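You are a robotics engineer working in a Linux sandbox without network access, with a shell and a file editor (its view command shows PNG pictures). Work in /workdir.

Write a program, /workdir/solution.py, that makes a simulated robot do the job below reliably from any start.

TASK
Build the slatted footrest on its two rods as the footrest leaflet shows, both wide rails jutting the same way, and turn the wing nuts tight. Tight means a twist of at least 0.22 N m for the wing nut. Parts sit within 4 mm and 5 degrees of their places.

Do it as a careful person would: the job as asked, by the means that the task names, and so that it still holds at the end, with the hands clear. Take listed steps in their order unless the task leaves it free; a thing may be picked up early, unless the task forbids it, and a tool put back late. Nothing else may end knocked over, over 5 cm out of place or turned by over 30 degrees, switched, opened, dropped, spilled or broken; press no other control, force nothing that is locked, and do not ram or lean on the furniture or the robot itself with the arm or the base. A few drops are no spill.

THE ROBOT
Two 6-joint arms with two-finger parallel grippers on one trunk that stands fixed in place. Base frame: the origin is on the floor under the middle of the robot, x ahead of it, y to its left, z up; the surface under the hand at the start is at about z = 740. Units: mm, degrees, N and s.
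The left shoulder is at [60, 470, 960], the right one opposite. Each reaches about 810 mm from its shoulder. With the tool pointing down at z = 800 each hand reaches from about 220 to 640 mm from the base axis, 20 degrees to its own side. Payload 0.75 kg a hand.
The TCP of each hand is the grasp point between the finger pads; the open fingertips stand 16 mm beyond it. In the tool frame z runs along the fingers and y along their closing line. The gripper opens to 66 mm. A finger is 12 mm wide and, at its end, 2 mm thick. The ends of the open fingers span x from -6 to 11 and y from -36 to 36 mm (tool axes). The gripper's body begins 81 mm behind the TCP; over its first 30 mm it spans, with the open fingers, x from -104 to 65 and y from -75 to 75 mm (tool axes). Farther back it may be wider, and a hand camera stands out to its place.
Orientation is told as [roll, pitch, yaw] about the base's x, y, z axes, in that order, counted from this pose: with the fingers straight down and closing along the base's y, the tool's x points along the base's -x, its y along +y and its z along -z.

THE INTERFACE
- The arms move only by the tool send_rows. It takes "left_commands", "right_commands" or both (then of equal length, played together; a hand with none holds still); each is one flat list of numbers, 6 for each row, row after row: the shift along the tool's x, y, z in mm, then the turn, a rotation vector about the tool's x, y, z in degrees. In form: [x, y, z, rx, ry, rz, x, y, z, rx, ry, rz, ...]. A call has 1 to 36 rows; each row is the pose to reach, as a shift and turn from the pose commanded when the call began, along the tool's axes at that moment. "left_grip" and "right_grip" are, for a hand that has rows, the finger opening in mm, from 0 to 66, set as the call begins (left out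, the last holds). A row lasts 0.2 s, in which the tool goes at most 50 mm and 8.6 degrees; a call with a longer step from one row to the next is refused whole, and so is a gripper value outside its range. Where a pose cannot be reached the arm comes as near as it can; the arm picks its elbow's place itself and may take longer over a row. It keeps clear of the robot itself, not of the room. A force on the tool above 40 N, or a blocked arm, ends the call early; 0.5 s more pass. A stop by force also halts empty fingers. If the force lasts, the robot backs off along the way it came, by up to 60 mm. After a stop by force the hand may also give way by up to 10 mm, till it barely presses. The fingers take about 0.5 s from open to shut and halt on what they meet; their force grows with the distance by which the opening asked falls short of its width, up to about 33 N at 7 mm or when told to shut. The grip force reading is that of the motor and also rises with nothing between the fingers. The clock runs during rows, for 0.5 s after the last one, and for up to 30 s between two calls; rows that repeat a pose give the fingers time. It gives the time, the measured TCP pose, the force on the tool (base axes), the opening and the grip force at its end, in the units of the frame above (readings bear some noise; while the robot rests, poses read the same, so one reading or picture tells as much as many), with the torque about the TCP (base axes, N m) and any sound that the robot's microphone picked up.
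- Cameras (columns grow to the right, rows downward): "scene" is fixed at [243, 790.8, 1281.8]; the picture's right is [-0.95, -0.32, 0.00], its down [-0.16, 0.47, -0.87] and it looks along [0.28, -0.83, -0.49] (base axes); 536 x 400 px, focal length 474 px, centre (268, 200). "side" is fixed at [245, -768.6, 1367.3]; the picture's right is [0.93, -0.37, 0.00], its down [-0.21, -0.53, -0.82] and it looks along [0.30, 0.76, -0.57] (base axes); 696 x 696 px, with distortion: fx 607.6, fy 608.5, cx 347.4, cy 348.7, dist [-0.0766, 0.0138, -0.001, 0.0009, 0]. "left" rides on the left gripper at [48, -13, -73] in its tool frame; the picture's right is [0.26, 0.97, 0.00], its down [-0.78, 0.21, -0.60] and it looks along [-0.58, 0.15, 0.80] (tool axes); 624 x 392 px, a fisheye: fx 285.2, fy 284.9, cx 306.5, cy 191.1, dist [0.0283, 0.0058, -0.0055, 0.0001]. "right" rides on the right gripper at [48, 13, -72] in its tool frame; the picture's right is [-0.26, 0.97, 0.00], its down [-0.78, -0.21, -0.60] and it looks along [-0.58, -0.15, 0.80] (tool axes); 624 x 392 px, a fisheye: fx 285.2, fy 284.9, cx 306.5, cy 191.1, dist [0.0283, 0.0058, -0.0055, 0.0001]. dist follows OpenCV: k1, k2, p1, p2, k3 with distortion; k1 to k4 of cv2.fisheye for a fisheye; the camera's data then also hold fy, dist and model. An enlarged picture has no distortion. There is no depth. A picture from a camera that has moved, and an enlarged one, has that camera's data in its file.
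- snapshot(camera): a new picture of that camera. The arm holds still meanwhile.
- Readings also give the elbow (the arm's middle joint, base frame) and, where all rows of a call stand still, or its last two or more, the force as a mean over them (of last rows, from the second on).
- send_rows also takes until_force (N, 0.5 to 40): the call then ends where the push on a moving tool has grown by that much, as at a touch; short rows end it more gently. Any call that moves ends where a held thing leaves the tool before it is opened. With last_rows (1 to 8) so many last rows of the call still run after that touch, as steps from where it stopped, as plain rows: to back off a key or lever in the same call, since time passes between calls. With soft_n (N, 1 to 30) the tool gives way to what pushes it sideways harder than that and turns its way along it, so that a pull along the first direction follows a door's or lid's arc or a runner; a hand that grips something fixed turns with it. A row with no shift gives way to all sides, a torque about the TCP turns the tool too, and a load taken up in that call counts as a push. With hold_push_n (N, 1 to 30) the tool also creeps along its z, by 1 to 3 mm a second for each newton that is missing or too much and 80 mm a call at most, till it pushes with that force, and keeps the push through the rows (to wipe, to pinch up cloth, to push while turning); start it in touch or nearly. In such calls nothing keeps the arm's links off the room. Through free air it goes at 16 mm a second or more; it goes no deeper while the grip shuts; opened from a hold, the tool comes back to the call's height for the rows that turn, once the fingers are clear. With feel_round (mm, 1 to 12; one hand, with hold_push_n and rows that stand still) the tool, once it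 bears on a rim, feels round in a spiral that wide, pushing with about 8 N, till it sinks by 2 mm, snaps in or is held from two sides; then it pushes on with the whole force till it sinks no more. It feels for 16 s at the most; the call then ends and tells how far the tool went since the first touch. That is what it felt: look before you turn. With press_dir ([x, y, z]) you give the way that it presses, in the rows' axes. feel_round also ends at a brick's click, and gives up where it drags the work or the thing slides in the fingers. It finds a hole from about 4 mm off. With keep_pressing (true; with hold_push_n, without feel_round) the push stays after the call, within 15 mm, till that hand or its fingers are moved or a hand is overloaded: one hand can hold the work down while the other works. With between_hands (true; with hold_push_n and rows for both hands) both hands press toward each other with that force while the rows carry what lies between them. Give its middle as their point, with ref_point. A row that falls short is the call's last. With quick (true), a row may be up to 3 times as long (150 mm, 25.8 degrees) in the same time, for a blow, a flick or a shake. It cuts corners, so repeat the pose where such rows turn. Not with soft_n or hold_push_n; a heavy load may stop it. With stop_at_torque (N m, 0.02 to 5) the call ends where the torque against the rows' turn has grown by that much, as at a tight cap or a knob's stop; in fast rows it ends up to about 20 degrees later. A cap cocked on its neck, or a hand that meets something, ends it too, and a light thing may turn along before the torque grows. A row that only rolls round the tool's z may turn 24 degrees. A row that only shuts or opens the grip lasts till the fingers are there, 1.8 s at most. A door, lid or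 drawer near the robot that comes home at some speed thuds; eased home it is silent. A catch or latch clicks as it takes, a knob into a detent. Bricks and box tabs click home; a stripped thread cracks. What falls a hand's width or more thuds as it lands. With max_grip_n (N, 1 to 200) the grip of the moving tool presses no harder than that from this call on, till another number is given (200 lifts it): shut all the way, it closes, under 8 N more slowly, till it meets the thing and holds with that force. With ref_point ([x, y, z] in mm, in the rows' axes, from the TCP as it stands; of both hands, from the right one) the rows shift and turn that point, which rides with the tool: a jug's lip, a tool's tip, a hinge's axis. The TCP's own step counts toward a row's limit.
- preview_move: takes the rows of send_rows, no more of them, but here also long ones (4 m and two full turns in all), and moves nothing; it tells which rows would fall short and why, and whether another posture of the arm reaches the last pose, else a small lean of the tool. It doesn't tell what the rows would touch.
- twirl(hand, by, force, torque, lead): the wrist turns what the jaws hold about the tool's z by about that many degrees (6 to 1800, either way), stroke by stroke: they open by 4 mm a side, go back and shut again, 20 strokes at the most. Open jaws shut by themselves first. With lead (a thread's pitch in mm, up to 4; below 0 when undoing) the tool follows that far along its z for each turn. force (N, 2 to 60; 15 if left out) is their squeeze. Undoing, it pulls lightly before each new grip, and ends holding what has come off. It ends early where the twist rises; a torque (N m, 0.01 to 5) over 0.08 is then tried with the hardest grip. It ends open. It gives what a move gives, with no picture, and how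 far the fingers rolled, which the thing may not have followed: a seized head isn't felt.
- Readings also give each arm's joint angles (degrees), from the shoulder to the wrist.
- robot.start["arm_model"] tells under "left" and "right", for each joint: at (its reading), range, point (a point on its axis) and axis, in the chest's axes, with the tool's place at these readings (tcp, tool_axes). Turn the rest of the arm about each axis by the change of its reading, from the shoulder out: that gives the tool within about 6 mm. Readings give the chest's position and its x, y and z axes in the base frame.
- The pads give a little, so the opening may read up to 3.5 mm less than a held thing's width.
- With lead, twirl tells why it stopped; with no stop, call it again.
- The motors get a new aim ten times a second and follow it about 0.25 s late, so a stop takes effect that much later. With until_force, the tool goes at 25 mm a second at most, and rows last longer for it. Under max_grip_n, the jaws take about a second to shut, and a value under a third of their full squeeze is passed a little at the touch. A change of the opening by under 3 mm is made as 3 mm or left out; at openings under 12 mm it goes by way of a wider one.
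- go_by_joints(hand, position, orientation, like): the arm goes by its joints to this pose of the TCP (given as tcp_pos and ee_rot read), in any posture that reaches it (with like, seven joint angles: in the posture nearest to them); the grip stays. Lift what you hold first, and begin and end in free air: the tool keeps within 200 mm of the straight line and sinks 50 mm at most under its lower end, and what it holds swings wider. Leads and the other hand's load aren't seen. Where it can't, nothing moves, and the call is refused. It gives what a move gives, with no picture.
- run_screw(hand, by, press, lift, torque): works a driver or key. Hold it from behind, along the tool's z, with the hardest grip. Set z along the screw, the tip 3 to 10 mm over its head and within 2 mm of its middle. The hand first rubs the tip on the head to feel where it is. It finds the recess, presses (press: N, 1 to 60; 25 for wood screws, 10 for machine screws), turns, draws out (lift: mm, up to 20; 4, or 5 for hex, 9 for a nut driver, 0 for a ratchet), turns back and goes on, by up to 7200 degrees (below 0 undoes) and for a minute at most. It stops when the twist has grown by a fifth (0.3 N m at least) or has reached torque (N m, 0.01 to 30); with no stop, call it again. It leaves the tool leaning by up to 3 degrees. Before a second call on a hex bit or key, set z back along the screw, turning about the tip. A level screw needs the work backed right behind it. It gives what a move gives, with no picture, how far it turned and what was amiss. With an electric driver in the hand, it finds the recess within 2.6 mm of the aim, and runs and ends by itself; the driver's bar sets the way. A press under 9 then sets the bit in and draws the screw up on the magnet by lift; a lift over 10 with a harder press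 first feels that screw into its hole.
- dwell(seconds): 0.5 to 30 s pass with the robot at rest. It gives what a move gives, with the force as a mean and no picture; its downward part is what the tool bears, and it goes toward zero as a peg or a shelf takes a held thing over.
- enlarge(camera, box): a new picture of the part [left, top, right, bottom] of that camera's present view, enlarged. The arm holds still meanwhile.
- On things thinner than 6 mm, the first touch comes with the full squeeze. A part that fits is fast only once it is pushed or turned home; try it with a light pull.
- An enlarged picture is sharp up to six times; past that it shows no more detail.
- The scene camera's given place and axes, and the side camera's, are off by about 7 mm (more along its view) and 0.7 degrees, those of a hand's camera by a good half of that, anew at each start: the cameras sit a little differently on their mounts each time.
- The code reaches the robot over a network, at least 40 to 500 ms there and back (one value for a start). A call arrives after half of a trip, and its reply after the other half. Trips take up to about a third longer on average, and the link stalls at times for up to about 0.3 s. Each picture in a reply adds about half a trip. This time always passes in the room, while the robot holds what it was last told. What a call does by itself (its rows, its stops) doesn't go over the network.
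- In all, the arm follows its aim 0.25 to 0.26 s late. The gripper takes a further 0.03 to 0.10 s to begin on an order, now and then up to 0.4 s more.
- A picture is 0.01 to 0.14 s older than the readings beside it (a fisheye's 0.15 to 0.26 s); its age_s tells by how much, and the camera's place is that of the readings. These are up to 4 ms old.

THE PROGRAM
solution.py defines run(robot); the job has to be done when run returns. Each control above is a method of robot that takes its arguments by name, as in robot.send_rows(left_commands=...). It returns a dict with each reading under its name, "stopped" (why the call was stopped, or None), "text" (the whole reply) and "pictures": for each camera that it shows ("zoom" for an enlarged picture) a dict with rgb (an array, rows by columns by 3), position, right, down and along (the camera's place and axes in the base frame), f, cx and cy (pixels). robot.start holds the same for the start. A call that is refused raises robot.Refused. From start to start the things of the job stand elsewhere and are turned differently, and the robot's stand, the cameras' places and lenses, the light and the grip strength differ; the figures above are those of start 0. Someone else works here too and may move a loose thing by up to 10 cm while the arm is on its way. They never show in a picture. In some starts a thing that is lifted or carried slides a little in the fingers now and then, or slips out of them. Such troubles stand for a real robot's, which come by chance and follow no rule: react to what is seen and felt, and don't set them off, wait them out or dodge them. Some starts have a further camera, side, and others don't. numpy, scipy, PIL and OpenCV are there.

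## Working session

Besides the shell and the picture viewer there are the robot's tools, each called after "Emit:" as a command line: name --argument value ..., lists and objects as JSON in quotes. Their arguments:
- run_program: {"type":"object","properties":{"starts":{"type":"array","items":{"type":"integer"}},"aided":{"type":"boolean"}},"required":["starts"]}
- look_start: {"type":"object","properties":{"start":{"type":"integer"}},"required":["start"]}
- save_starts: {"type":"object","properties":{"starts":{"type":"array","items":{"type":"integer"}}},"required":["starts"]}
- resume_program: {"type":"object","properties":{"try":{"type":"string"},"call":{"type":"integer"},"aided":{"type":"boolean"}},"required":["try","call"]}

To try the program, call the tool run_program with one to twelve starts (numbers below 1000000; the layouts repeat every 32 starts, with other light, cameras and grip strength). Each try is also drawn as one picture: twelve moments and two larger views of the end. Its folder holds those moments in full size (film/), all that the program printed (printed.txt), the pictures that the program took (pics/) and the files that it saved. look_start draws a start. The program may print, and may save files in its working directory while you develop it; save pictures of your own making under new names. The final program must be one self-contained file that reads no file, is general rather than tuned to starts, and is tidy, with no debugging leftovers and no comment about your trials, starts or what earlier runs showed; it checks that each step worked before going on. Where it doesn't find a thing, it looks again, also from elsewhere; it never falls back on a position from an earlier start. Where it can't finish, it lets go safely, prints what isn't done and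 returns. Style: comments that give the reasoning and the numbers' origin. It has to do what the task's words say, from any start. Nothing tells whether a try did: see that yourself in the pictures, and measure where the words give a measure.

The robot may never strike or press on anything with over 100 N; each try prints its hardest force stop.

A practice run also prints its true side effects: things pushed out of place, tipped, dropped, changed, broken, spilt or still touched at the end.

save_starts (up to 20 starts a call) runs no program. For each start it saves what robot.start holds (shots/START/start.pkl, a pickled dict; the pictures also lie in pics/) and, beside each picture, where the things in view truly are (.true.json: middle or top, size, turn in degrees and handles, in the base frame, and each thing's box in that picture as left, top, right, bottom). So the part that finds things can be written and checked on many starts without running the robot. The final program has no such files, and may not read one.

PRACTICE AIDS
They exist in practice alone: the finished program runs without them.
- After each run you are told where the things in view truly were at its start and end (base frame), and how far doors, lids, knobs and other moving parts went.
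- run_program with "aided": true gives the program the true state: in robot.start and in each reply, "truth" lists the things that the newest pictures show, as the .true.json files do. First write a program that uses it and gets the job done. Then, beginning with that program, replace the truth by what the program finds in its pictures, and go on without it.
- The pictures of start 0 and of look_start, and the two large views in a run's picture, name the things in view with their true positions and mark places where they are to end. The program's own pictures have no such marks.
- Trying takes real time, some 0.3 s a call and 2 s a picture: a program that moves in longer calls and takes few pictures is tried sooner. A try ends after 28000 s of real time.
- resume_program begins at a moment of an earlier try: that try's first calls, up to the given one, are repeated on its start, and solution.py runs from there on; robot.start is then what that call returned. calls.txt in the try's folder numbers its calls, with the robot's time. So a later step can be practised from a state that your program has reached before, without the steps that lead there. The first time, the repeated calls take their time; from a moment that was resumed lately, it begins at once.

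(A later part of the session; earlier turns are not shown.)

```bash
cd /workdir; cat > tab.py <<'E'
import pickle,json,glob,numpy as np
for s in range(32):
    d=pickle.load(open(f'shots/{s}/start.pkl','rb'))
    th={}
    for f in glob.glob(f'shots/{s}/pics/*.true.json'):
        for t in json.load(open(f))['things']:
            th[(t['name'],tuple(t['centre']))]=t
    print('==',s,{c:(np.round(p['position']).tolist(),p['rgb'].shape[:2],round(p['f']),p.get('model')) for c,p in d['pictures'].items() if c in('scene','side')}, d['chest position'],d['arm_model']['left']['point'][1])
    for n in ['rail with two rods','wide beech rail','footrest slat','round spacer','wing nut']:
        print('  ',n,[(int(t['centre'][0]),int(t['centre'][1]),int(t['centre'][2]),int(t['yaw'])) for k,t in th.items() if k[0]==n], set(tuple(t['size']) for k,t in th.items() if k[0]==n))
    print('   other',sorted(set(k[0] for k in th)-{'rail with two rods','wide beech rail','footrest slat','round spacer','wing nut'}))
E
python3 tab.py
```

```text
== 0 {'scene': ([243.0, 791.0, 1282.0], (400, 536), 474, None), 'side': ([245.0, -769.0, 1367.0], (696, 696), 608, 'radial')} [-0.0, -0.1, 959.9] [60.0, 470.0, 0.0]
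   rail with two rods [(557, 30, 817, -90)] {(300.0, 58.0, 155.0)}
   wide beech rail [(593, -362, 750, -178)] {(300.0, 58.0, 20.0)}
   footrest slat [(517, -174, 750, 177), (679, -246, 750, -177)] {(300.0, 38.0, 20.0)}
   round spacer [(457, 208, 750, 80), (542, 327, 750, 96), (650, 166, 750, 105), (537, 258, 750, 115), (678, 258, 750, 101), (664, 348, 750, 115)] {(36.0, 36.0, 20.0)}
   wing nut [(349, 209, 752, 120), (468, 355, 752, 92)] {(40.0, 24.0, 24.0)}
   other ['locking peg', 'peg rest']
== 1 {'scene': ([209.0, -796.0, 1267.0], (400, 536), 488, None), 'side': ([280.0, 605.0, 1574.0], (696, 696), 640, 'radial')} [0.0, 0.0, 959.8] [60.0, 470.0, 0.0]
   rail with two rods [(557, 30, 817, -90)] {(300.0, 58.0, 155.0)}
   wide beech rail [(546, -350, 750, -173)] {(300.0, 58.0, 20.0)}
   footrest slat [(569, -186, 750, -177), (582, -253, 750, 180)] {(300.0, 38.0, 20.0)}
   round spacer [(518, 249, 750, 129), (435, 330, 750, 127), (676, 124, 750, 76), (607, 342, 750, 89), (702, 201, 750, 81), (594, 277, 750, 121)] {(36.0, 36.0, 20.0)}
   wing nut [(403, 211, 752, 98), (530, 374, 752, 129)] {(40.0, 24.0, 24.0)}
   other ['locking peg', 'peg rest', 'tote side']
== 2 {'scene': ([-116.0, 1005.0, 1137.0], (400, 536), 550, None), 'side': ([155.0, -619.0, 2046.0], (696, 696), 746, 'radial')} [-0.1, 0.1, 960.0] [60.0, 470.0, 0.0]
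   rail with two rods [(557, 30, 817, -90)] {(300.0, 58.0, 155.0)}
   wide beech rail [(562, -356, 750, 174)] {(300.0, 58.0, 20.0)}
   footrest slat [(545, -189, 750, 176), (516, -274, 750, 179)] {(300.0, 38.0, 20.0)}
   round spacer [(641, 113, 750, 56), (515, 290, 750, 61), (658, 188, 750, 73), (590, 250, 750, 89), (692, 262, 750, 88), (586, 346, 750, 112)] {(36.0, 36.0, 20.0)}
   wing nut [(472, 173, 752, 123), (395, 264, 752, 139)] {(40.0, 24.0, 24.0)}
   other ['locking peg', 'peg rest', 'tote side']
== 3 {'scene': ([301.0, 860.0, 1112.0], (400, 536), 550, None), 'side': ([167.0, -731.0, 1396.0], (696, 696), 728, 'radial')} [0.1, 0.2, 960.1] [60.0, 470.0, 0.0]
   rail with two rods [(557, 30, 817, -90)] {(300.0, 58.0, 155.0)}
   wide beech rail [(607, -339, 750, 179)] {(300.0, 58.0, 20.0)}
   footrest slat [(563, -185, 750, 176), (566, -259, 750, 180)] {(300.0, 38.0, 20.0)}
   round spacer [(477, 124, 750, 62), (508, 302, 750, 108), (673, 134, 750, 84), (598, 235, 750, 60), (599, 320, 750, 96), (695, 301, 750, 97)] {(36.0, 36.0, 20.0)}
   wing nut [(441, 244, 752, 137), (364, 259, 752, 75)] {(40.0, 24.0, 24.0)}
   other []
== 4 {'scene': ([91.0, -771.0, 1227.0], (400, 536), 480, None), 'side': ([232.0, 520.0, 1603.0], (696, 696), 636, 'radial')} [-0.0, -0.0, 959.9] [60.0, 470.0, 0.0]
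   rail with two rods [(557, 30, 817, -90)] {(300.0, 58.0, 155.0)}
   wide beech rail [(512, -361, 750, 178)] {(300.0, 58.0, 20.0)}
   footrest slat [(581, -177, 750, -178), (557, -260, 750, 177)] {(300.0, 38.0, 20.0)}
   round spacer [(452, 155, 750, 64), (511, 322, 750, 55), (537, 241, 750, 59), (601, 229, 750, 65), (656, 167, 750, 101), (636, 341, 750, 86)] {(36.0, 36.0, 20.0)}
   wing nut [(461, 248, 752, 86), (443, 336, 752, 78)] {(40.0, 24.0, 24.0)}
   other ['locking peg', 'peg rest', 'tote side']
== 5 {'scene': ([146.0, -1159.0, 1265.0], (400, 536), 550, None), 'side': ([278.0, 467.0, 1653.0], (696, 696), 651, 'radial')} [0.0, 0.1, 960.0] [60.0, 470.0, 0.0]
   rail with two rods [(557, 30, 817, -90)] {(300.0, 58.0, 155.0)}
   wide beech rail [(571, -364, 750, -179)] {(300.0, 58.0, 20.0)}
   footrest slat [(566, -186, 750, 175), (633, -276, 750, -176)] {(300.0, 38.0, 20.0)}
   round spacer [(512, 245, 750, 94), (476, 300, 750, 94), (705, 169, 750, 107), (522, 353, 750, 90), (609, 310, 750, 58), (751, 322, 750, 105)] {(36.0, 36.0, 20.0)}
   wing nut [(467, 153, 752, 91), (449, 216, 752, 75)] {(40.0, 24.0, 24.0)}
   other []
== 6 {'scene': ([107.0, -759.0, 1208.0], (400, 536), 526, None), 'side': ([299.0, 458.0, 1652.0], (696, 696), 655, 'radial')} [-0.1, 0.0, 960.0] [60.0, 470.0, 0.0]
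   rail with two rods [(557, 30, 817, -90)] {(300.0, 58.0, 155.0)}
   wide beech rail [(593, -338, 750, 179)] {(300.0, 58.0, 20.0)}
   footrest slat [(537, -172, 750, 179), (585, -266, 750, -178)] {(300.0, 38.0, 20.0)}
   round spacer [(537, 238, 750, 81), (509, 309, 750, 112), (599, 261, 750, 96), (587, 317, 750, 84), (663, 223, 750, 95), (697, 306, 750, 102)] {(36.0, 36.0, 20.0)}
   wing nut [(441, 168, 752, 86), (428, 266, 752, 136)] {(40.0, 24.0, 24.0)}
   other ['locking peg', 'peg rest', 'tote side']
== 7 {'scene': ([95.0, -760.0, 1250.0], (400, 536), 513, None), 'side': ([214.0, 902.0, 1663.0], (696, 696), 850, 'radial')} [0.1, 0.1, 960.0] [60.0, 470.0, 0.0]
   rail with two rods [(557, 30, 817, -90)] {(300.0, 58.0, 155.0)}
   wide beech rail [(573, -356, 750, 175)] {(300.0, 58.0, 20.0)}
   footrest slat [(560, -192, 750, 177), (570, -261, 750, 177)] {(300.0, 38.0, 20.0)}
   round spacer [(651, 151, 750, 76), (520, 261, 750, 62), (594, 235, 750, 73), (516, 334, 750, 70), (675, 234, 750, 118), (609, 352, 750, 71)] {(36.0, 36.0, 20.0)}
   wing nut [(436, 206, 752, 80), (425, 338, 752, 91)] {(40.0, 24.0, 24.0)}
   other ['locking peg', 'peg rest', 'tote side']
== 8 {'scene': ([-6.0, 714.0, 1246.0], (400, 536), 550, None), 'side': ([153.0, -644.0, 1538.0], (696, 696), 765, 'radial')} [0.1, 0.1, 960.2] [60.0, 470.0, 0.0]
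   rail with two rods [(557, 30, 817, -90)] {(300.0, 58.0, 155.0)}
   wide beech rail [(606, -360, 750, -176)] {(300.0, 58.0, 20.0)}
   footrest slat [(538, -182, 750, 174), (582, -270, 750, -179)] {(300.0, 38.0, 20.0)}
   round spacer [(469, 193, 750, 115), (544, 340, 750, 58), (702, 135, 750, 98), (550, 247, 750, 96), (644, 197, 750, 84), (675, 256, 750, 100)] {(36.0, 36.0, 20.0)}
   wing nut [(402, 213, 752, 120), (432, 299, 752, 91)] {(40.0, 24.0, 24.0)}
   other []
== 9 {'scene': ([170.0, 838.0, 1125.0], (400, 536), 550, None), 'side': ([326.0, -632.0, 1562.0], (696, 696), 682, 'radial')} [0.2, -0.1, 960.0] [60.0, 470.0, 0.0]
   rail with two rods [(557, 30, 817, -90)] {(300.0, 58.0, 155.0)}
   wide beech rail [(598, -339, 750, 178)] {(300.0, 58.0, 20.0)}
   footrest slat [(582, -185, 750, 180), (592, -256, 750, 176)] {(300.0, 38.0, 20.0)}
   round spacer [(527, 252, 750, 88), (449, 252, 750, 106), (702, 166, 750, 76), (611, 299, 750, 93), (719, 245, 750, 86), (627, 369, 750, 85)] {(36.0, 36.0, 20.0)}
   wing nut [(388, 160, 752, 133), (485, 338, 752, 96)] {(40.0, 24.0, 24.0)}
   other ['locking peg', 'peg rest']
== 10 {'scene': ([328.0, 777.0, 1133.0], (400, 536), 485, None), 'side': ([120.0, -786.0, 1583.0], (696, 696), 660, 'radial')} [0.0, -0.1, 960.0] [60.0, 470.0, 0.0]
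   rail with two rods [(557, 30, 817, -90)] {(300.0, 58.0, 155.0)}
   wide beech rail [(670, -322, 750, 179)] {(300.0, 58.0, 20.0)}
   footrest slat [(559, -174, 750, 175), (574, -250, 750, -178)] {(300.0, 38.0, 20.0)}
   round spacer [(454, 201, 750, 93), (516, 299, 750, 76), (664, 120, 750, 80), (601, 315, 750, 95), (595, 235, 750, 94), (684, 229, 750, 83)] {(36.0, 36.0, 20.0)}
   wing nut [(382, 220, 752, 98), (456, 314, 752, 76)] {(40.0, 24.0, 24.0)}
   other ['end stop', 'locking peg', 'pale trial block']
== 11 {'scene': ([277.0, -899.0, 1168.0], (400, 536), 513, None), 'side': ([129.0, -442.0, 1677.0], (696, 696), 575, 'radial')} [-0.0, -0.0, 960.0] [60.0, 470.0, 0.0]
   rail with two rods [(557, 30, 817, -90)] {(300.0, 58.0, 155.0)}
   wide beech rail [(650, -354, 750, 174)] {(300.0, 58.0, 20.0)}
   footrest slat [(574, -184, 750, -179), (647, -269, 750, 180)] {(300.0, 38.0, 20.0)}
   round spacer [(484, 245, 750, 102), (545, 315, 750, 107), (606, 252, 750, 116), (611, 318, 750, 93), (655, 174, 750, 98), (712, 276, 750, 59)] {(36.0, 36.0, 20.0)}
   wing nut [(423, 185, 752, 83), (409, 347, 752, 86)] {(40.0, 24.0, 24.0)}
   other ['locking peg']
== 12 {'scene': ([54.0, -725.0, 1169.0], (400, 536), 472, None), 'side': ([268.0, 932.0, 1619.0], (696, 696), 850, 'radial')} [0.1, 0.0, 960.1] [60.0, 470.0, 0.0]
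   rail with two rods [] set()
   wide beech rail [(443, -331, 750, -178)] {(300.0, 58.0, 20.0)}
   footrest slat [(590, -192, 750, 180), (568, -255, 750, -178)] {(300.0, 38.0, 20.0)}
   round spacer [(541, 253, 750, 73), (501, 342, 750, 81), (631, 120, 750, 123), (607, 315, 750, 110), (643, 234, 750, 110), (729, 337, 750, 107)] {(36.0, 36.0, 20.0)}
   wing nut [(460, 176, 752, 138), (440, 242, 752, 143)] {(40.0, 24.0, 24.0)}
   other ['locking peg', 'peg rest', 'short board stand', 'tote side']
== 13 {'scene': ([219.0, 772.0, 1295.0], (400, 536), 475, None), 'side': ([119.0, -713.0, 1372.0], (696, 696), 667, 'radial')} [0.1, 0.0, 960.0] [60.0, 470.0, 0.0]
   rail with two rods [(557, 30, 817, -90)] {(300.0, 58.0, 155.0)}
   wide beech rail [(624, -340, 750, -176)] {(300.0, 58.0, 20.0)}
   footrest slat [(558, -183, 750, 177), (562, -256, 750, -177)] {(300.0, 38.0, 20.0)}
   round spacer [(507, 253, 750, 77), (511, 319, 750, 129), (665, 179, 750, 88), (611, 288, 750, 107), (628, 122, 750, 72), (734, 325, 750, 117)] {(36.0, 36.0, 20.0)}
   wing nut [(441, 144, 752, 101), (342, 292, 752, 102)] {(40.0, 24.0, 24.0)}
   other ['locking peg', 'peg rest']
== 14 {'scene': ([29.0, 1155.0, 1366.0], (400, 536), 550, None), 'side': ([7.0, 717.0, 1918.0], (696, 696), 850, 'radial')} [-0.0, 0.1, 960.0] [60.0, 470.0, 0.0]
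   rail with two rods [(557, 30, 817, -90)] {(300.0, 58.0, 155.0)}
   wide beech rail [(690, -337, 750, 178)] {(300.0, 58.0, 20.0)}
   footrest slat [(567, -185, 750, -176), (563, -254, 750, 178)] {(300.0, 38.0, 20.0)}
   round spacer [(444, 235, 750, 94), (479, 316, 750, 111), (550, 295, 750, 92), (614, 289, 750, 65), (682, 167, 750, 79), (723, 329, 750, 88)] {(36.0, 36.0, 20.0)}
   wing nut [(451, 107, 752, 70), (579, 371, 752, 106)] {(40.0, 24.0, 24.0)}
   other ['locking peg']
== 15 {'scene': ([100.0, -1138.0, 1311.0], (400, 536), 550, None), 'side': ([688.0, 774.0, 1371.0], (696, 696), 687, 'radial')} [-0.1, 0.1, 960.1] [60.0, 470.0, 0.0]
   rail with two rods [(557, 30, 817, -90)] {(300.0, 58.0, 155.0)}
   wide beech rail [(533, -337, 750, 176)] {(300.0, 58.0, 20.0)}
   footrest slat [(559, -183, 750, -174), (587, -261, 750, 179)] {(300.0, 38.0, 20.0)}
   round spacer [(444, 133, 750, 114), (487, 260, 750, 59), (559, 259, 750, 110), (570, 366, 750, 60), (665, 175, 750, 86), (618, 264, 750, 93)] {(36.0, 36.0, 20.0)}
   wing nut [(378, 179, 752, 106), (349, 277, 752, 77)] {(40.0, 24.0, 24.0)}
   other ['locking peg', 'peg rest']
== 16 {'scene': ([-94.0, -1120.0, 1227.0], (400, 536), 550, None), 'side': ([281.0, 768.0, 1395.0], (696, 696), 653, 'radial')} [-0.1, 0.0, 960.0] [60.0, 470.0, 0.0]
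   rail with two rods [(557, 30, 817, -90)] {(300.0, 58.0, 155.0)}
   wide beech rail [(540, -348, 750, -178)] {(300.0, 58.0, 20.0)}
   footrest slat [(559, -187, 750, 179), (517, -259, 750, -176)] {(300.0, 38.0, 20.0)}
   round spacer [(408, 210, 750, 117), (662, 181, 750, 105), (603, 256, 750, 97), (546, 323, 750, 103), (682, 242, 750, 105), (647, 342, 750, 118)] {(36.0, 36.0, 20.0)}
   wing nut [(378, 121, 752, 93), (471, 294, 752, 90)] {(40.0, 24.0, 24.0)}
   other ['locking peg', 'peg rest']
== 17 {'scene': ([-27.0, 712.0, 1163.0], (400, 536), 505, None), 'side': ([98.0, -730.0, 1375.0], (696, 696), 699, 'radial')} [0.1, 0.0, 960.0] [60.0, 470.0, 0.0]
   rail with two rods [(557, 30, 817, -90)] {(300.0, 58.0, 155.0)}
   wide beech rail [(496, -371, 750, 179)] {(300.0, 58.0, 20.0)}
   footrest slat [(568, -186, 750, -176), (576, -278, 750, -178)] {(300.0, 38.0, 20.0)}
   round spacer [(418, 251, 750, 116), (517, 271, 750, 115), (671, 154, 750, 89), (607, 300, 750, 117), (692, 256, 750, 99), (691, 337, 750, 83)] {(36.0, 36.0, 20.0)}
   wing nut [(445, 142, 752, 141), (451, 317, 752, 113)] {(40.0, 24.0, 24.0)}
   other []
== 18 {'scene': ([228.0, 809.0, 1164.0], (400, 536), 514, None), 'side': ([139.0, -715.0, 1373.0], (696, 696), 676, 'radial')} [-0.0, -0.0, 959.7] [60.0, 470.0, 0.0]
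   rail with two rods [(557, 30, 817, -90)] {(300.0, 58.0, 155.0)}
   wide beech rail [(597, -358, 750, 177)] {(300.0, 58.0, 20.0)}
   footrest slat [(686, -184, 750, 177), (580, -262, 750, -180)] {(300.0, 38.0, 20.0)}
   round spacer [(456, 187, 750, 57), (540, 311, 750, 80), (664, 148, 750, 78), (596, 240, 750, 100), (601, 317, 750, 87), (684, 323, 750, 90)] {(36.0, 36.0, 20.0)}
   wing nut [(374, 216, 752, 82), (435, 333, 752, 80)] {(40.0, 24.0, 24.0)}
   other []
== 19 {'scene': ([103.0, -809.0, 1169.0], (400, 536), 491, None), 'side': ([217.0, 696.0, 1504.0], (696, 696), 696, 'radial')} [0.1, -0.0, 960.1] [60.0, 470.0, 0.0]
   rail with two rods [(557, 30, 817, -90)] {(300.0, 58.0, 155.0)}
   wide beech rail [(623, -334, 750, 175)] {(300.0, 58.0, 20.0)}
   footrest slat [(579, -171, 750, 178), (505, -239, 750, -178)] {(300.0, 38.0, 20.0)}
   round spacer [(479, 233, 750, 57), (459, 334, 750, 121), (688, 139, 750, 117), (594, 305, 750, 120), (603, 234, 750, 65), (559, 372, 750, 103)] {(36.0, 36.0, 20.0)}
   wing nut [(382, 207, 752, 122), (378, 298, 752, 85)] {(40.0, 24.0, 24.0)}
   other []
== 20 {'scene': ([2.0, 698.0, 1196.0], (400, 536), 550, None), 'side': ([156.0, -713.0, 1366.0], (696, 696), 703, 'radial')} [-0.1, 0.2, 960.0] [60.0, 470.0, 0.0]
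   rail with two rods [(557, 30, 817, -90)] {(300.0, 58.0, 155.0)}
   wide beech rail [(493, -339, 750, 171)] {(300.0, 58.0, 20.0)}
   footrest slat [(582, -185, 750, -180), (566, -240, 750, 180)] {(300.0, 38.0, 20.0)}
   round spacer [(468, 178, 750, 108), (400, 304, 750, 70), (523, 251, 750, 122), (593, 360, 750, 90), (662, 198, 750, 119), (689, 279, 750, 68)] {(36.0, 36.0, 20.0)}
   wing nut [(417, 171, 752, 94), (478, 323, 752, 111)] {(40.0, 24.0, 24.0)}
   other ['locking peg']
== 21 {'scene': ([48.0, -1121.0, 1373.0], (400, 536), 550, None), 'side': ([189.0, 542.0, 1612.0], (696, 696), 682, 'radial')} [0.1, -0.0, 960.1] [60.0, 470.0, 0.0]
   rail with two rods [(557, 30, 817, -90)] {(300.0, 58.0, 155.0)}
   wide beech rail [(611, -355, 750, -179)] {(300.0, 58.0, 20.0)}
   footrest slat [(535, -194, 750, 178), (534, -279, 750, -178)] {(300.0, 38.0, 20.0)}
   round spacer [(488, 142, 750, 114), (440, 214, 750, 107), (606, 234, 750, 75), (554, 316, 750, 110), (681, 231, 750, 79), (623, 348, 750, 120)] {(36.0, 36.0, 20.0)}
   wing nut [(386, 135, 752, 143), (342, 248, 752, 134)] {(40.0, 24.0, 24.0)}
   other ['locking peg', 'peg rest']
== 22 {'scene': ([256.0, 793.0, 1226.0], (400, 536), 491, None), 'side': ([667.0, -568.0, 1594.0], (696, 696), 608, 'radial')} [-0.1, -0.1, 959.9] [60.0, 470.0, 0.0]
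   rail with two rods [(557, 30, 817, -90)] {(300.0, 58.0, 155.0)}
   wide beech rail [(519, -355, 750, 180)] {(300.0, 58.0, 20.0)}
   footrest slat [(563, -196, 750, 179), (533, -277, 750, -177)] {(300.0, 38.0, 20.0)}
   round spacer [(535, 242, 750, 81), (493, 350, 750, 130), (685, 175, 750, 78), (615, 289, 750, 99), (686, 236, 750, 118), (709, 337, 750, 116)] {(36.0, 36.0, 20.0)}
   wing nut [(445, 132, 752, 76), (453, 208, 752, 138)] {(40.0, 24.0, 24.0)}
   other ['locking peg']
== 23 {'scene': ([259.0, -853.0, 1224.0], (400, 536), 521, None), 'side': ([-339.0, 1018.0, 1978.0], (696, 696), 850, 'radial')} [0.0, -0.1, 960.0] [60.0, 470.0, 0.0]
   rail with two rods [(557, 30, 817, -90)] {(300.0, 58.0, 155.0)}
   wide beech rail [(582, -336, 750, -173)] {(300.0, 58.0, 20.0)}
   footrest slat [(524, -184, 750, 175), (582, -253, 750, 180)] {(300.0, 38.0, 20.0)}
   round spacer [(474, 214, 750, 116), (528, 362, 750, 99), (592, 252, 750, 103), (620, 330, 750, 94), (662, 211, 750, 78), (681, 347, 750, 92)] {(36.0, 36.0, 20.0)}
   wing nut [(404, 185, 752, 89), (342, 211, 752, 131)] {(40.0, 24.0, 24.0)}
   other ['locking peg', 'peg rest']
== 24 {'scene': ([80.0, -827.0, 1089.0], (400, 536), 492, None), 'side': ([352.0, 775.0, 1383.0], (696, 696), 668, 'radial')} [0.1, -0.0, 960.2] [60.0, 470.0, 0.0]
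   rail with two rods [(557, 30, 817, -90)] {(300.0, 58.0, 155.0)}
   wide beech rail [(588, -358, 750, 179)] {(300.0, 58.0, 20.0)}
   footrest slat [(568, -175, 750, -173), (505, -270, 750, 173)] {(300.0, 38.0, 20.0)}
   round spacer [(454, 128, 750, 58), (444, 340, 750, 88), (506, 279, 750, 73), (579, 292, 750, 127), (637, 125, 750, 102), (746, 309, 750, 73)] {(36.0, 36.0, 20.0)}
   wing nut [(467, 218, 752, 101), (359, 279, 752, 99)] {(40.0, 24.0, 24.0)}
   other ['locking peg', 'peg rest']
== 25 {'scene': ([-192.0, 981.0, 1288.0], (400, 536), 550, None), 'side': ([52.0, 1060.0, 2001.0], (696, 696), 759, 'radial')} [0.1, -0.1, 960.0] [60.0, 470.0, 0.0]
   rail with two rods [(557, 30, 817, -90)] {(300.0, 58.0, 155.0)}
   wide beech rail [(597, -340, 750, 170)] {(300.0, 58.0, 20.0)}
   footrest slat [(557, -175, 750, -178), (587, -241, 750, 177)] {(300.0, 38.0, 20.0)}
   round spacer [(438, 228, 750, 92), (537, 247, 750, 100), (711, 161, 750, 99), (649, 191, 750, 85), (590, 309, 750, 95), (709, 281, 750, 66)] {(36.0, 36.0, 20.0)}
   wing nut [(340, 143, 752, 150), (398, 295, 752, 96)] {(40.0, 24.0, 24.0)}
   other ['locking peg', 'peg rest', 'tote side']
== 26 {'scene': ([298.0, 862.0, 1164.0], (400, 536), 528, None), 'side': ([325.0, -680.0, 1523.0], (696, 696), 687, 'radial')} [0.0, -0.1, 960.0] [60.0, 470.0, 0.0]
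   rail with two rods [(557, 30, 817, -90)] {(300.0, 58.0, 155.0)}
   wide beech rail [(563, -353, 750, 180)] {(300.0, 58.0, 20.0)}
   footrest slat [(539, -172, 750, 175), (653, -267, 750, 174)] {(300.0, 38.0, 20.0)}
   round spacer [(414, 186, 750, 109), (502, 283, 750, 85), (683, 114, 750, 58), (528, 355, 750, 73), (683, 203, 750, 86), (636, 296, 750, 119)] {(36.0, 36.0, 20.0)}
   wing nut [(356, 193, 752, 103), (474, 346, 752, 82)] {(40.0, 24.0, 24.0)}
   other []
== 27 {'scene': ([189.0, 1190.0, 1196.0], (400, 536), 550, None), 'side': ([244.0, -666.0, 1470.0], (696, 696), 643, 'radial')} [-0.1, 0.1, 960.1] [60.0, 470.0, 0.0]
   rail with two rods [(557, 30, 817, -90)] {(300.0, 58.0, 155.0)}
   wide beech rail [(471, -344, 750, -174)] {(300.0, 58.0, 20.0)}
   footrest slat [(527, -182, 750, -175), (582, -253, 750, 180)] {(300.0, 38.0, 20.0)}
   round spacer [(651, 150, 750, 67), (472, 306, 750, 95), (532, 278, 750, 90), (596, 332, 750, 101), (639, 253, 750, 76), (676, 352, 750, 107)] {(36.0, 36.0, 20.0)}
   wing nut [(423, 206, 752, 97), (529, 383, 752, 146)] {(40.0, 24.0, 24.0)}
   other ['locking peg', 'peg rest']
== 28 {'scene': ([73.0, 724.0, 1160.0], (400, 536), 550, None), 'side': ([819.0, -514.0, 1590.0], (696, 696), 597, 'radial')} [-0.0, 0.0, 960.0] [60.0, 470.0, 0.0]
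   rail with two rods [(557, 30, 817, -90)] {(300.0, 58.0, 155.0)}
   wide beech rail [(535, -352, 750, 178)] {(300.0, 58.0, 20.0)}
   footrest slat [(530, -178, 750, 177), (520, -271, 750, -178)] {(300.0, 38.0, 20.0)}
   round spacer [(537, 251, 750, 119), (539, 317, 750, 72), (672, 149, 750, 97), (601, 344, 750, 99), (653, 206, 750, 78), (620, 271, 750, 64)] {(36.0, 36.0, 20.0)}
   wing nut [(339, 155, 752, 80), (365, 259, 752, 106)] {(40.0, 24.0, 24.0)}
   other ['locking peg', 'peg rest', 'tote side']
== 29 {'scene': ([-72.0, 979.0, 1306.0], (400, 536), 550, None), 'side': ([65.0, 1008.0, 1981.0], (696, 696), 850, 'radial')} [-0.1, 0.1, 959.9] [60.0, 470.0, 0.0]
   rail with two rods [(557, 30, 817, -90)] {(300.0, 58.0, 155.0)}
   wide beech rail [(577, -357, 750, -178)] {(300.0, 58.0, 20.0)}
   footrest slat [(572, -185, 750, 176), (611, -267, 750, 176)] {(300.0, 38.0, 20.0)}
   round spacer [(643, 165, 750, 77), (521, 324, 750, 86), (518, 265, 750, 108), (582, 305, 750, 110), (640, 245, 750, 81), (703, 287, 750, 67)] {(36.0, 36.0, 20.0)}
   wing nut [(345, 204, 752, 108), (430, 268, 752, 78)] {(40.0, 24.0, 24.0)}
   other ['locking peg', 'peg rest', 'tote side']
== 30 {'scene': ([304.0, -914.0, 1132.0], (400, 536), 496, None), 'side': ([297.0, 564.0, 1658.0], (696, 696), 651, 'radial')} [0.1, 0.0, 960.0] [60.0, 470.0, 0.0]
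   rail with two rods [(557, 30, 817, -90)] {(300.0, 58.0, 155.0)}
   wide beech rail [(631, -347, 750, 174)] {(300.0, 58.0, 20.0)}
   footrest slat [(458, -186, 750, 175), (582, -253, 750, -180)] {(300.0, 38.0, 20.0)}
   round spacer [(659, 121, 750, 56), (403, 296, 750, 89), (599, 236, 750, 77), (541, 353, 750, 72), (683, 206, 750, 90), (599, 313, 750, 88)] {(36.0, 36.0, 20.0)}
   wing nut [(425, 141, 752, 83), (482, 246, 752, 96)] {(40.0, 24.0, 24.0)}
   other ['locking peg']
== 31 {'scene': ([306.0, 865.0, 1194.0], (400, 536), 539, None), 'side': ([214.0, 465.0, 1674.0], (696, 696), 700, 'radial')} [-0.0, 0.0, 960.1] [60.0, 470.0, 0.0]
   rail with two rods [(557, 30, 817, -90)] {(300.0, 58.0, 155.0)}
   wide beech rail [(562, -346, 750, 172)] {(300.0, 58.0, 20.0)}
   footrest slat [(549, -187, 750, 177), (597, -249, 750, -180)] {(300.0, 38.0, 20.0)}
   round spacer [(489, 258, 750, 74), (528, 335, 750, 97), (648, 148, 750, 58), (600, 247, 750, 87), (676, 237, 750, 66), (630, 370, 750, 52)] {(36.0, 36.0, 20.0)}
   wing nut [(404, 131, 752, 80), (468, 339, 752, 106)] {(40.0, 24.0, 24.0)}
   other ['locking peg', 'peg rest']
```

```bash
cd /workdir; cat > solution.py <<'E'
def run(robot):
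    print(robot.start.get('truth'))
    for box in [[380,140,590,400],[400,160,500,280],[470,190,580,310],[385,230,490,350],[420,280,550,400],[290,250,420,430],[190,255,390,350],[195,315,225,345],[345,380,415,440],[295,250,345,335]]:
        r=robot.enlarge(camera='side',box=box)
        print(r['text'], {k:(v.shape if k=='rgb' else v) for k,v in r['pictures']['zoom'].items()})
    for box in [[0,70,215,300],[0,90,110,210],[80,80,190,190],[30,170,140,290],[110,140,215,260],[190,135,300,285],[305,280,345,320]]:
        r=robot.enlarge(camera='scene',box=box)
    for box in [[285,20,335,60],[265,105,315,155],[180,150,290,280]]:
        r=robot.enlarge(camera='left',box=box)
        print(r['text'], {k:(v.shape if k=='rgb' else v) for k,v in r['pictures']['zoom'].items()})
E
```

```text
(no output)
```

Emit:
run_program --starts '[0]' --aided true

```text
start 0: the program ran to its end; ended at 12 s after 20 calls; force stops 0; side effects: none; picture: runs/004_start0/film.png
truly, at the start (base frame, mm): round spacer middle [457.0, 208.0, 750.0], turned 80.0 degrees; round spacer middle [542.0, 327.0, 750.0], turned 96.0 degrees; footrest slat middle [517.0, -174.0, 750.0], turned 177.0 degrees; round spacer middle [650.0, 166.0, 750.0], turned 105.0 degrees; round spacer middle [537.0, 258.0, 750.0], turned 115.0 degrees; footrest slat middle [679.0, -246.0, 750.0], turned -177.0 degrees; round spacer middle [678.0, 258.0, 750.0], turned 101.0 degrees; round spacer middle [664.0, 348.0, 750.0], turned 115.0 degrees; wide beech rail middle [593.0, -362.0, 750.0], turned -178.0 degrees; wing nut middle [349.0, 209.0, 752.0], turned 120.0 degrees; wing nut middle [468.0, 355.0, 752.0], turned 92.0 degrees; rail with two rods middle [557.0, 30.0, 817.0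], turned -90.0 degrees; locking peg middle [469.0, 526.0, 760.0], turned 90.0 degrees; peg rest middle [472.0, 550.0, 750.0], turned -90.0 degrees; locking peg middle [469.0, 574.0, 760.0], turned 90.0 degrees
truly, at the end (base frame, mm): round spacer middle [457.0, 208.0, 750.0], turned 80.0 degrees; round spacer middle [542.0, 327.0, 750.0], turned 96.0 degrees; footrest slat middle [517.0, -174.0, 750.0], turned 177.0 degrees; round spacer middle [650.0, 166.0, 750.0], turned 105.0 degrees; round spacer middle [537.0, 258.0, 750.0], turned 115.0 degrees; footrest slat middle [679.0, -246.0, 750.0], turned -177.0 degrees; round spacer middle [678.0, 258.0, 750.0], turned 101.0 degrees; round spacer middle [664.0, 348.0, 750.0], turned 115.0 degrees; wide beech rail middle [593.0, -362.0, 750.0], turned -178.0 degrees; wing nut middle [349.0, 209.0, 752.0], turned 120.0 degrees; wing nut middle [468.0, 355.0, 752.0], turned 92.0 degrees; rail with two rods middle [557.0, 30.0, 817.0], turned -90.0 degrees; locking peg middle [469.0, 526.0, 760.0], turned 90.0 degrees; peg rest middle [472.0, 550.0, 750.0], turned -90.0 degrees; locking peg middle [469.0, 574.0, 760.0], turned 90.0 degrees
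3]), 'f': 3212.2, 'cx': -384.3, 'cy': 393.9, 'age_s': 0.116, 'rgb': (696, 696, 3)}
3.86 times; it has an f, cx and cy of its own {'position': array([ 245. , -768.6, 1367.3]), 'right': array([ 0.93  , -0.3675,  0.    ]), 'down': array([-0.21  , -0.5313, -0.8208]), 'along': array([ 0.3016,  0.7633, -0.5713]), 'f': 2346.6, 'cx': 318.5, 'cy': 381.5, 'age_s': 0.124, 'rgb': (696, 696, 3)}
3.46 times; it has an f, cx and cy of its own {'position': array([ 245. , -768.6, 1367.3]), 'right': array([ 0.93  , -0.3675,  0.    ]), 'down': array([-0.21  , -0.5313, -0.8208]), 'along': array([ 0.3016,  0.7633, -0.5713]), 'f': 2101.6, 'cx': 548.2, 'cy': 508.5, 'age_s': 0.099, 'rgb': (696, 696, 3)}
15.20 times; it has an f, cx and cy of its own {'position': array([ 245. , -768.6, 1367.3]), 'right': array([ 0.93  , -0.3675,  0.    ]), 'down': array([-0.21  , -0.5313, -0.8208]), 'along': array([ 0.3016,  0.7633, -0.5713]), 'f': 9235.7, 'cx': 2446.1, 'cy': 632.7, 'age_s': 0.098, 'rgb': (696, 696, 3)}
9.91 times; it has an f, cx and cy of its own {'position': array([ 245. , -768.6, 1367.3]), 'right': array([ 0.93  , -0.3675,  0.    ]), 'down': array([-0.21  , -0.5313, -0.8208]), 'along': array([ 0.3016,  0.7633, -0.5713]), 'f': 6020.9, 'cx': 24.0, 'cy': -259.8, 'age_s': 0.099, 'rgb': (696, 696, 3)}
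8.18 times; it has an f, cx and cy of its own {'position': array([ 245. , -768.6, 1367.3]), 'right': array([ 0.93  , -0.3675,  0.    ]), 'down': array([-0.21  , -0.5313, -0.8208]), 'along': array([ 0.3016,  0.7633, -0.5713]), 'f': 4968.9, 'cx': 572.6, 'cy': 807.9, 'age_s': 0.114, 'rgb': (696, 696, 3)}
8.16 times; it has an f, cx and cy of its own {'position': array([ 312.3,  198.1, 1055.1]), 'right': array([-0.2542,  0.9671,  0.0125]), 'down': array([0.7818, 0.1979, 0.5912]), 'along': array([ 0.5693,  0.1601, -0.8064]), 'f': 2327.8, 'cx': 279.1, 'cy': 1674.2, 'age_s': 0.192, 'rgb': (624, 624, 3)}
8.16 times; it has an f, cx and cy of its own {'position': array([ 312.3,  198.1, 1055.1]), 'right': array([-0.2542,  0.9671,  0.0125]), 'down': array([0.7818, 0.1979, 0.5912]), 'along': array([ 0.5693,  0.1601, -0.8065]), 'f': 2327.8, 'cx': 451.2, 'cy': 824.0, 'age_s': 0.19, 'rgb': (624, 624, 3)}
4.40 times; it has an f, cx and cy of its own {'position': array([ 312.3,  198.1, 1055.1]), 'right': array([-0.2542,  0.9671,  0.0125]), 'down': array([0.7818, 0.1979, 0.5912]), 'along': array([ 0.5693,  0.16  , -0.8065]), 'f': 1253.8, 'cx': 654.1, 'cy': 193.7, 'age_s': 0.212, 'rgb': (624, 624, 3)}
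```

```bash
cd /workdir; ls -R runs/004_start0; cat runs/004_start0/calls.txt; head -c 3000 runs/004_start0/printed.txt
```

```text
runs/004_start0:
calls.txt
film
film.png
pics
printed.txt
solution.py

runs/004_start0/film:
00_0s.png
01_0s.png
02_5s.png
03_5s.png
04_5s.png
05_5s.png
06_11s.png
07_11s.png
08_11s.png
09_11s.png
10_12s.png
11_12s.png

runs/004_start0/pics:
000_left.json
000_left.png
000_right.json
000_right.png
000_scene.json
000_scene.png
000_side.json
000_side.png
001_zoom.json
001_zoom.png
002_zoom.json
002_zoom.png
003_zoom.json
003_zoom.png
004_zoom.json
004_zoom.png
005_zoom.json
005_zoom.png
006_zoom.json
006_zoom.png
007_zoom.json
007_zoom.png
008_zoom.json
008_zoom.png
009_zoom.json
009_zoom.png
011_zoom.json
011_zoom.png
012_zoom.json
012_zoom.png
013_zoom.json
013_zoom.png
014_zoom.json
014_zoom.png
015_zoom.json
015_zoom.png
016_zoom.json
016_zoom.png
017_zoom.json
017_zoom.png
018_zoom.json
018_zoom.png
019_zoom.json
019_zoom.png
021_zoom.json
021_zoom.png
022_zoom.json
022_zoom.png
1 0.2 s enlarge
2 0.9 s enlarge
3 1.5 s enlarge
4 2.1 s enlarge
5 2.7 s enlarge
6 3.3 s enlarge
7 3.9 s enlarge
8 4.5 s enlarge
9 5.2 s enlarge
10 5.8 s enlarge
11 6.4 s enlarge
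12 7.0 s enlarge
13 7.6 s enlarge
14 8.2 s enlarge
15 8.8 s enlarge
16 9.4 s enlarge
17 10.1 s enlarge
18 10.7 s enlarge
19 11.3 s enlarge
20 11.9 s enlarge
[{'name': 'round spacer', 'centre': [457.0, 208.0, 750.0], 'size': [36.0, 36.0, 20.0], 'yaw': 80.0, 'tilt': 0, 'foot_top_z': [740.0, 760.0]}, {'name': 'round spacer', 'centre': [542.0, 327.0, 750.0], 'size': [36.0, 36.0, 20.0], 'yaw': 96.0, 'tilt': 0, 'foot_top_z': [740.0, 760.0]}, {'name': 'footrest slat', 'centre': [517.0, -174.0, 750.0], 'size': [300.0, 38.0, 20.0], 'yaw': 177.0, 'tilt': 0, 'foot_top_z': [740.0, 760.0]}, {'name': 'round spacer', 'centre': [650.0, 166.0, 750.0], 'size': [36.0, 36.0, 20.0], 'yaw': 105.0, 'tilt': 0, 'foot_top_z': [740.0, 760.0]}, {'name': 'round spacer', 'centre': [537.0, 258.0, 750.0], 'size': [36.0, 36.0, 20.0], 'yaw': 115.0, 'tilt': 0, 'foot_top_z': [740.0, 760.0]}, {'name': 'footrest slat', 'centre': [679.0, -246.0, 750.0], 'size': [300.0, 38.0, 20.0], 'yaw': -177.0, 'tilt': 0, 'foot_top_z': [740.0, 760.0]}, {'name': 'round spacer', 'centre': [678.0, 258.0, 750.0], 'size': [36.0, 36.0, 20.0], 'yaw': 101.0, 'tilt': 0, 'foot_top_z': [740.0, 760.0]}, {'name': 'round spacer', 'centre': [664.0, 348.0, 750.0], 'size': [36.0, 36.0, 20.0], 'yaw': 115.0, 'tilt': 0, 'foot_top_z': [740.0, 760.0]}, {'name': 'wide beech rail', 'centre': [593.0, -362.0, 750.0], 'size': [300.0, 58.0, 20.0], 'yaw': -178.0, 'tilt': 0, 'foot_top_z': [740.0, 760.0]}, {'name': 'wing nut', 'centre': [349.0, 209.0, 752.0], 'size': [40.0, 24.0, 24.0], 'yaw': 120.0, 'tilt': 0, 'foot_top_z': [740.0, 764.0]}, {'name': 'wing nut', 'centre': [468.0, 355.0, 752.0], 'size': [40.0, 24.0, 24.0], 'yaw': 92.0, 'tilt': 0, 'foot_top_z': [740.0, 764.0]}, {'name': 'rail with two rods', 'centre': [557.0, 30.0, 817.0], 'size': [300.0,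 58.0, 155.0], 'yaw': -90.0, 'tilt': 0, 'foot_top_z': [740.0, 895.0]}, {'name': 'locking peg', 'centre': [469.0, 526.0, 760.0], 'size': [18.0, 18.0, 80.0], 'yaw': 90.0, 'tilt': 90, 'foot_top_z': [750.0, 770.0]}, {'name': 'peg rest', 'centre': [472.0, 550.0, 750.0], 'size': [80.0, 50.0, 21.0], 'yaw': -90.0, 'tilt': 0, 'foot_top_z': [740.0, 761.0]}, {'name': 'locking peg', 'centre': [469.0, 574.0, 760.0], 'size': [18.0, 18.0, 80.0], 'yaw': 90.0, 'tilt': 90, 'foot_top_z': [750.0, 770.0]}]
2.63 times; it has an f, cx and cy of its own {'position': array([ 245. , -768.6, 1367.3]), 'right': array([ 0.93  , -0.3675,  0.    ]), 'down': array([-0.21  , -0.5313, -0.8208]), 'along': array([ 0.3016,  0.7633, -0.5713]), 'f': 1600.0, 'cx': -20.5, 'cy': 559.2, 'age_s': 0.125, 'rgb': (696, 696, 3)}
5.72 times; it has an f, cx and cy of its own {'position': array([ 245. , -768.6, 1367.3]), 'right': array([ 0.93  , -0.3675,  0.    ]), 'down': array([-0.21  , -0.5313, -0.8208]), 'along': array([ 0.3016,  0.7633, -0.5713]), 'f': 3473.8, 'cx': -243.4, 'cy': 1088.4, 'age_s': 0.12, 'rgb': (696, 696, 3)}
5.71 times; it has an f, cx and cy of its own {'position': array([ 245. , -768.6, 1367.3]), 'right': array([ 0.93  , -0.3675,  0.    ]), 'down': array([-0.21  , -0.5313, -0.8208]), 'along': array([ 0.3016,  0.7633, -0.5713]), 'f': 3466.6, 'cx': -676.0, 'cy': 
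```

View /workdir/runs/004_start0/film.png

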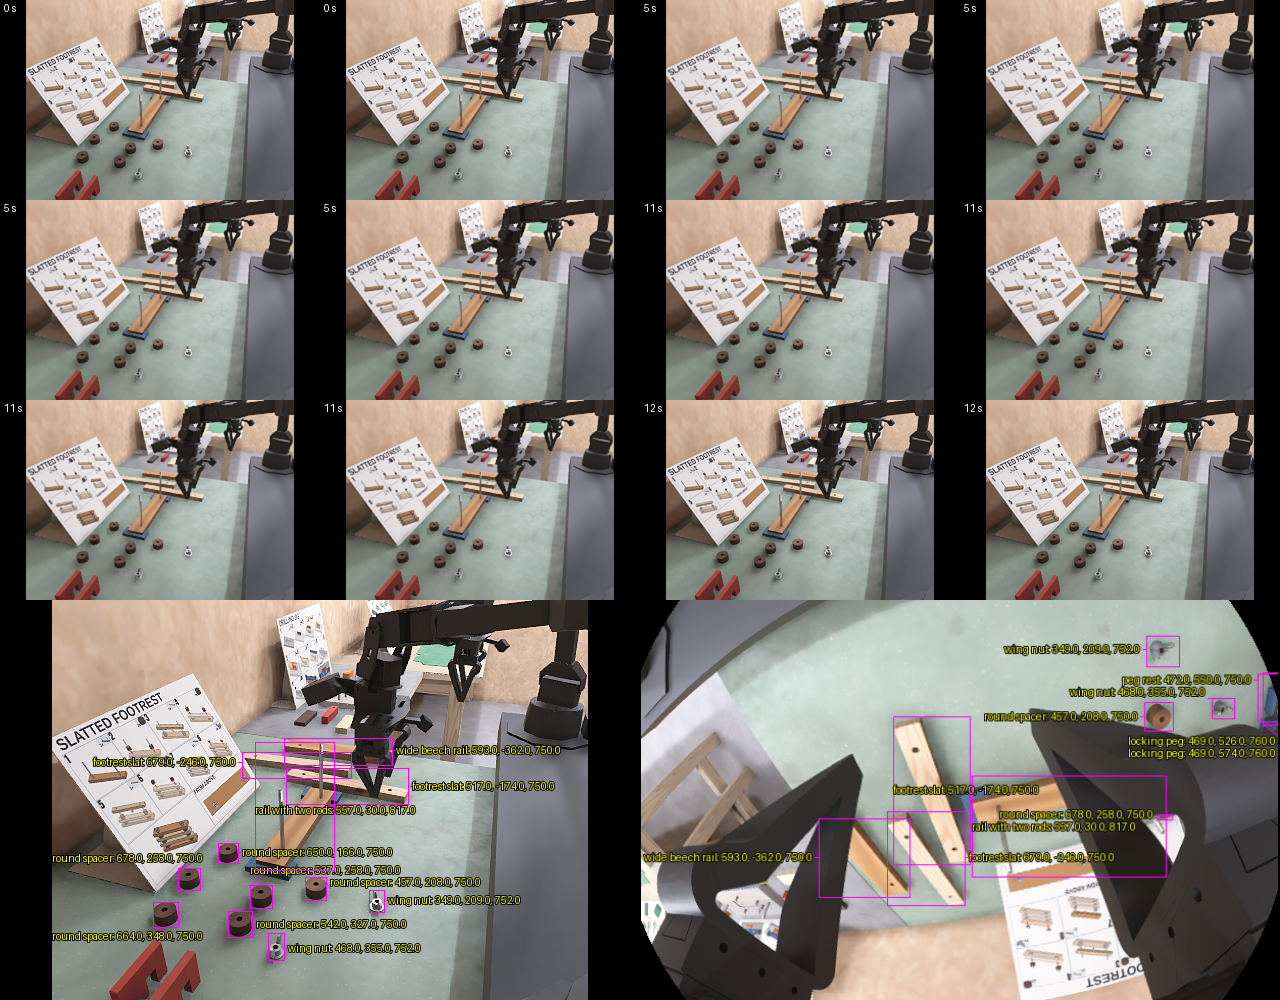

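```bash
cd /workdir; cat > mont.py <<'E'
import sys,cv2,numpy as np
def mont(files,out,cols=3,w=None):
    ims=[cv2.imread(f) if isinstance(f,str) else f for f in files]
    if w: ims=[cv2.resize(i,(w,int(i.shape[0]*w/i.shape[1])),interpolation=cv2.INTER_AREA if w<i.shape[1] else cv2.INTER_CUBIC) for i in ims]
    W=max(i.shape[1] for i in ims);H=max(i.shape[0] for i in ims)
    rows=(len(ims)+cols-1)//cols
    o=np.zeros((rows*H,cols*W,3),np.uint8)
    for k,i in enumerate(ims):
        y,x=(k//cols)*H,(k%cols)*W
        o[y:y+i.shape[0],x:x+i.shape[1]]=i
        if isinstance(files[k],str):
            t=files[k].split('/')[-1][:-4]
            cv2.putText(o,t,(x+3,y+14),0,0.45,(0,0,0),3);cv2.putText(o,t,(x+3,y+14),0,0.45,(0,255,255),1)
    cv2.imwrite(out,o)
if __name__=='__main__':
    mont(sys.argv[4:],sys.argv[1],int(sys.argv[2]),int(sys.argv[3]) or None)
E
mkdir -p v; P=runs/004_start0/pics; python3 mont.py v/a.png 2 0 $P/013_zoom.png $P/014_zoom.png $P/015_zoom.png $P/016_zoom.png;  python3 mont.py v/b.png 3 520 $P/006_zoom.png $P/008_zoom.png $P/009_zoom.png $P/011_zoom.png $P/017_zoom.png $P/018_zoom.png $P/019_zoom.png $P/021_zoom.png $P/022_zoom.png
```

```text
(no output)
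```

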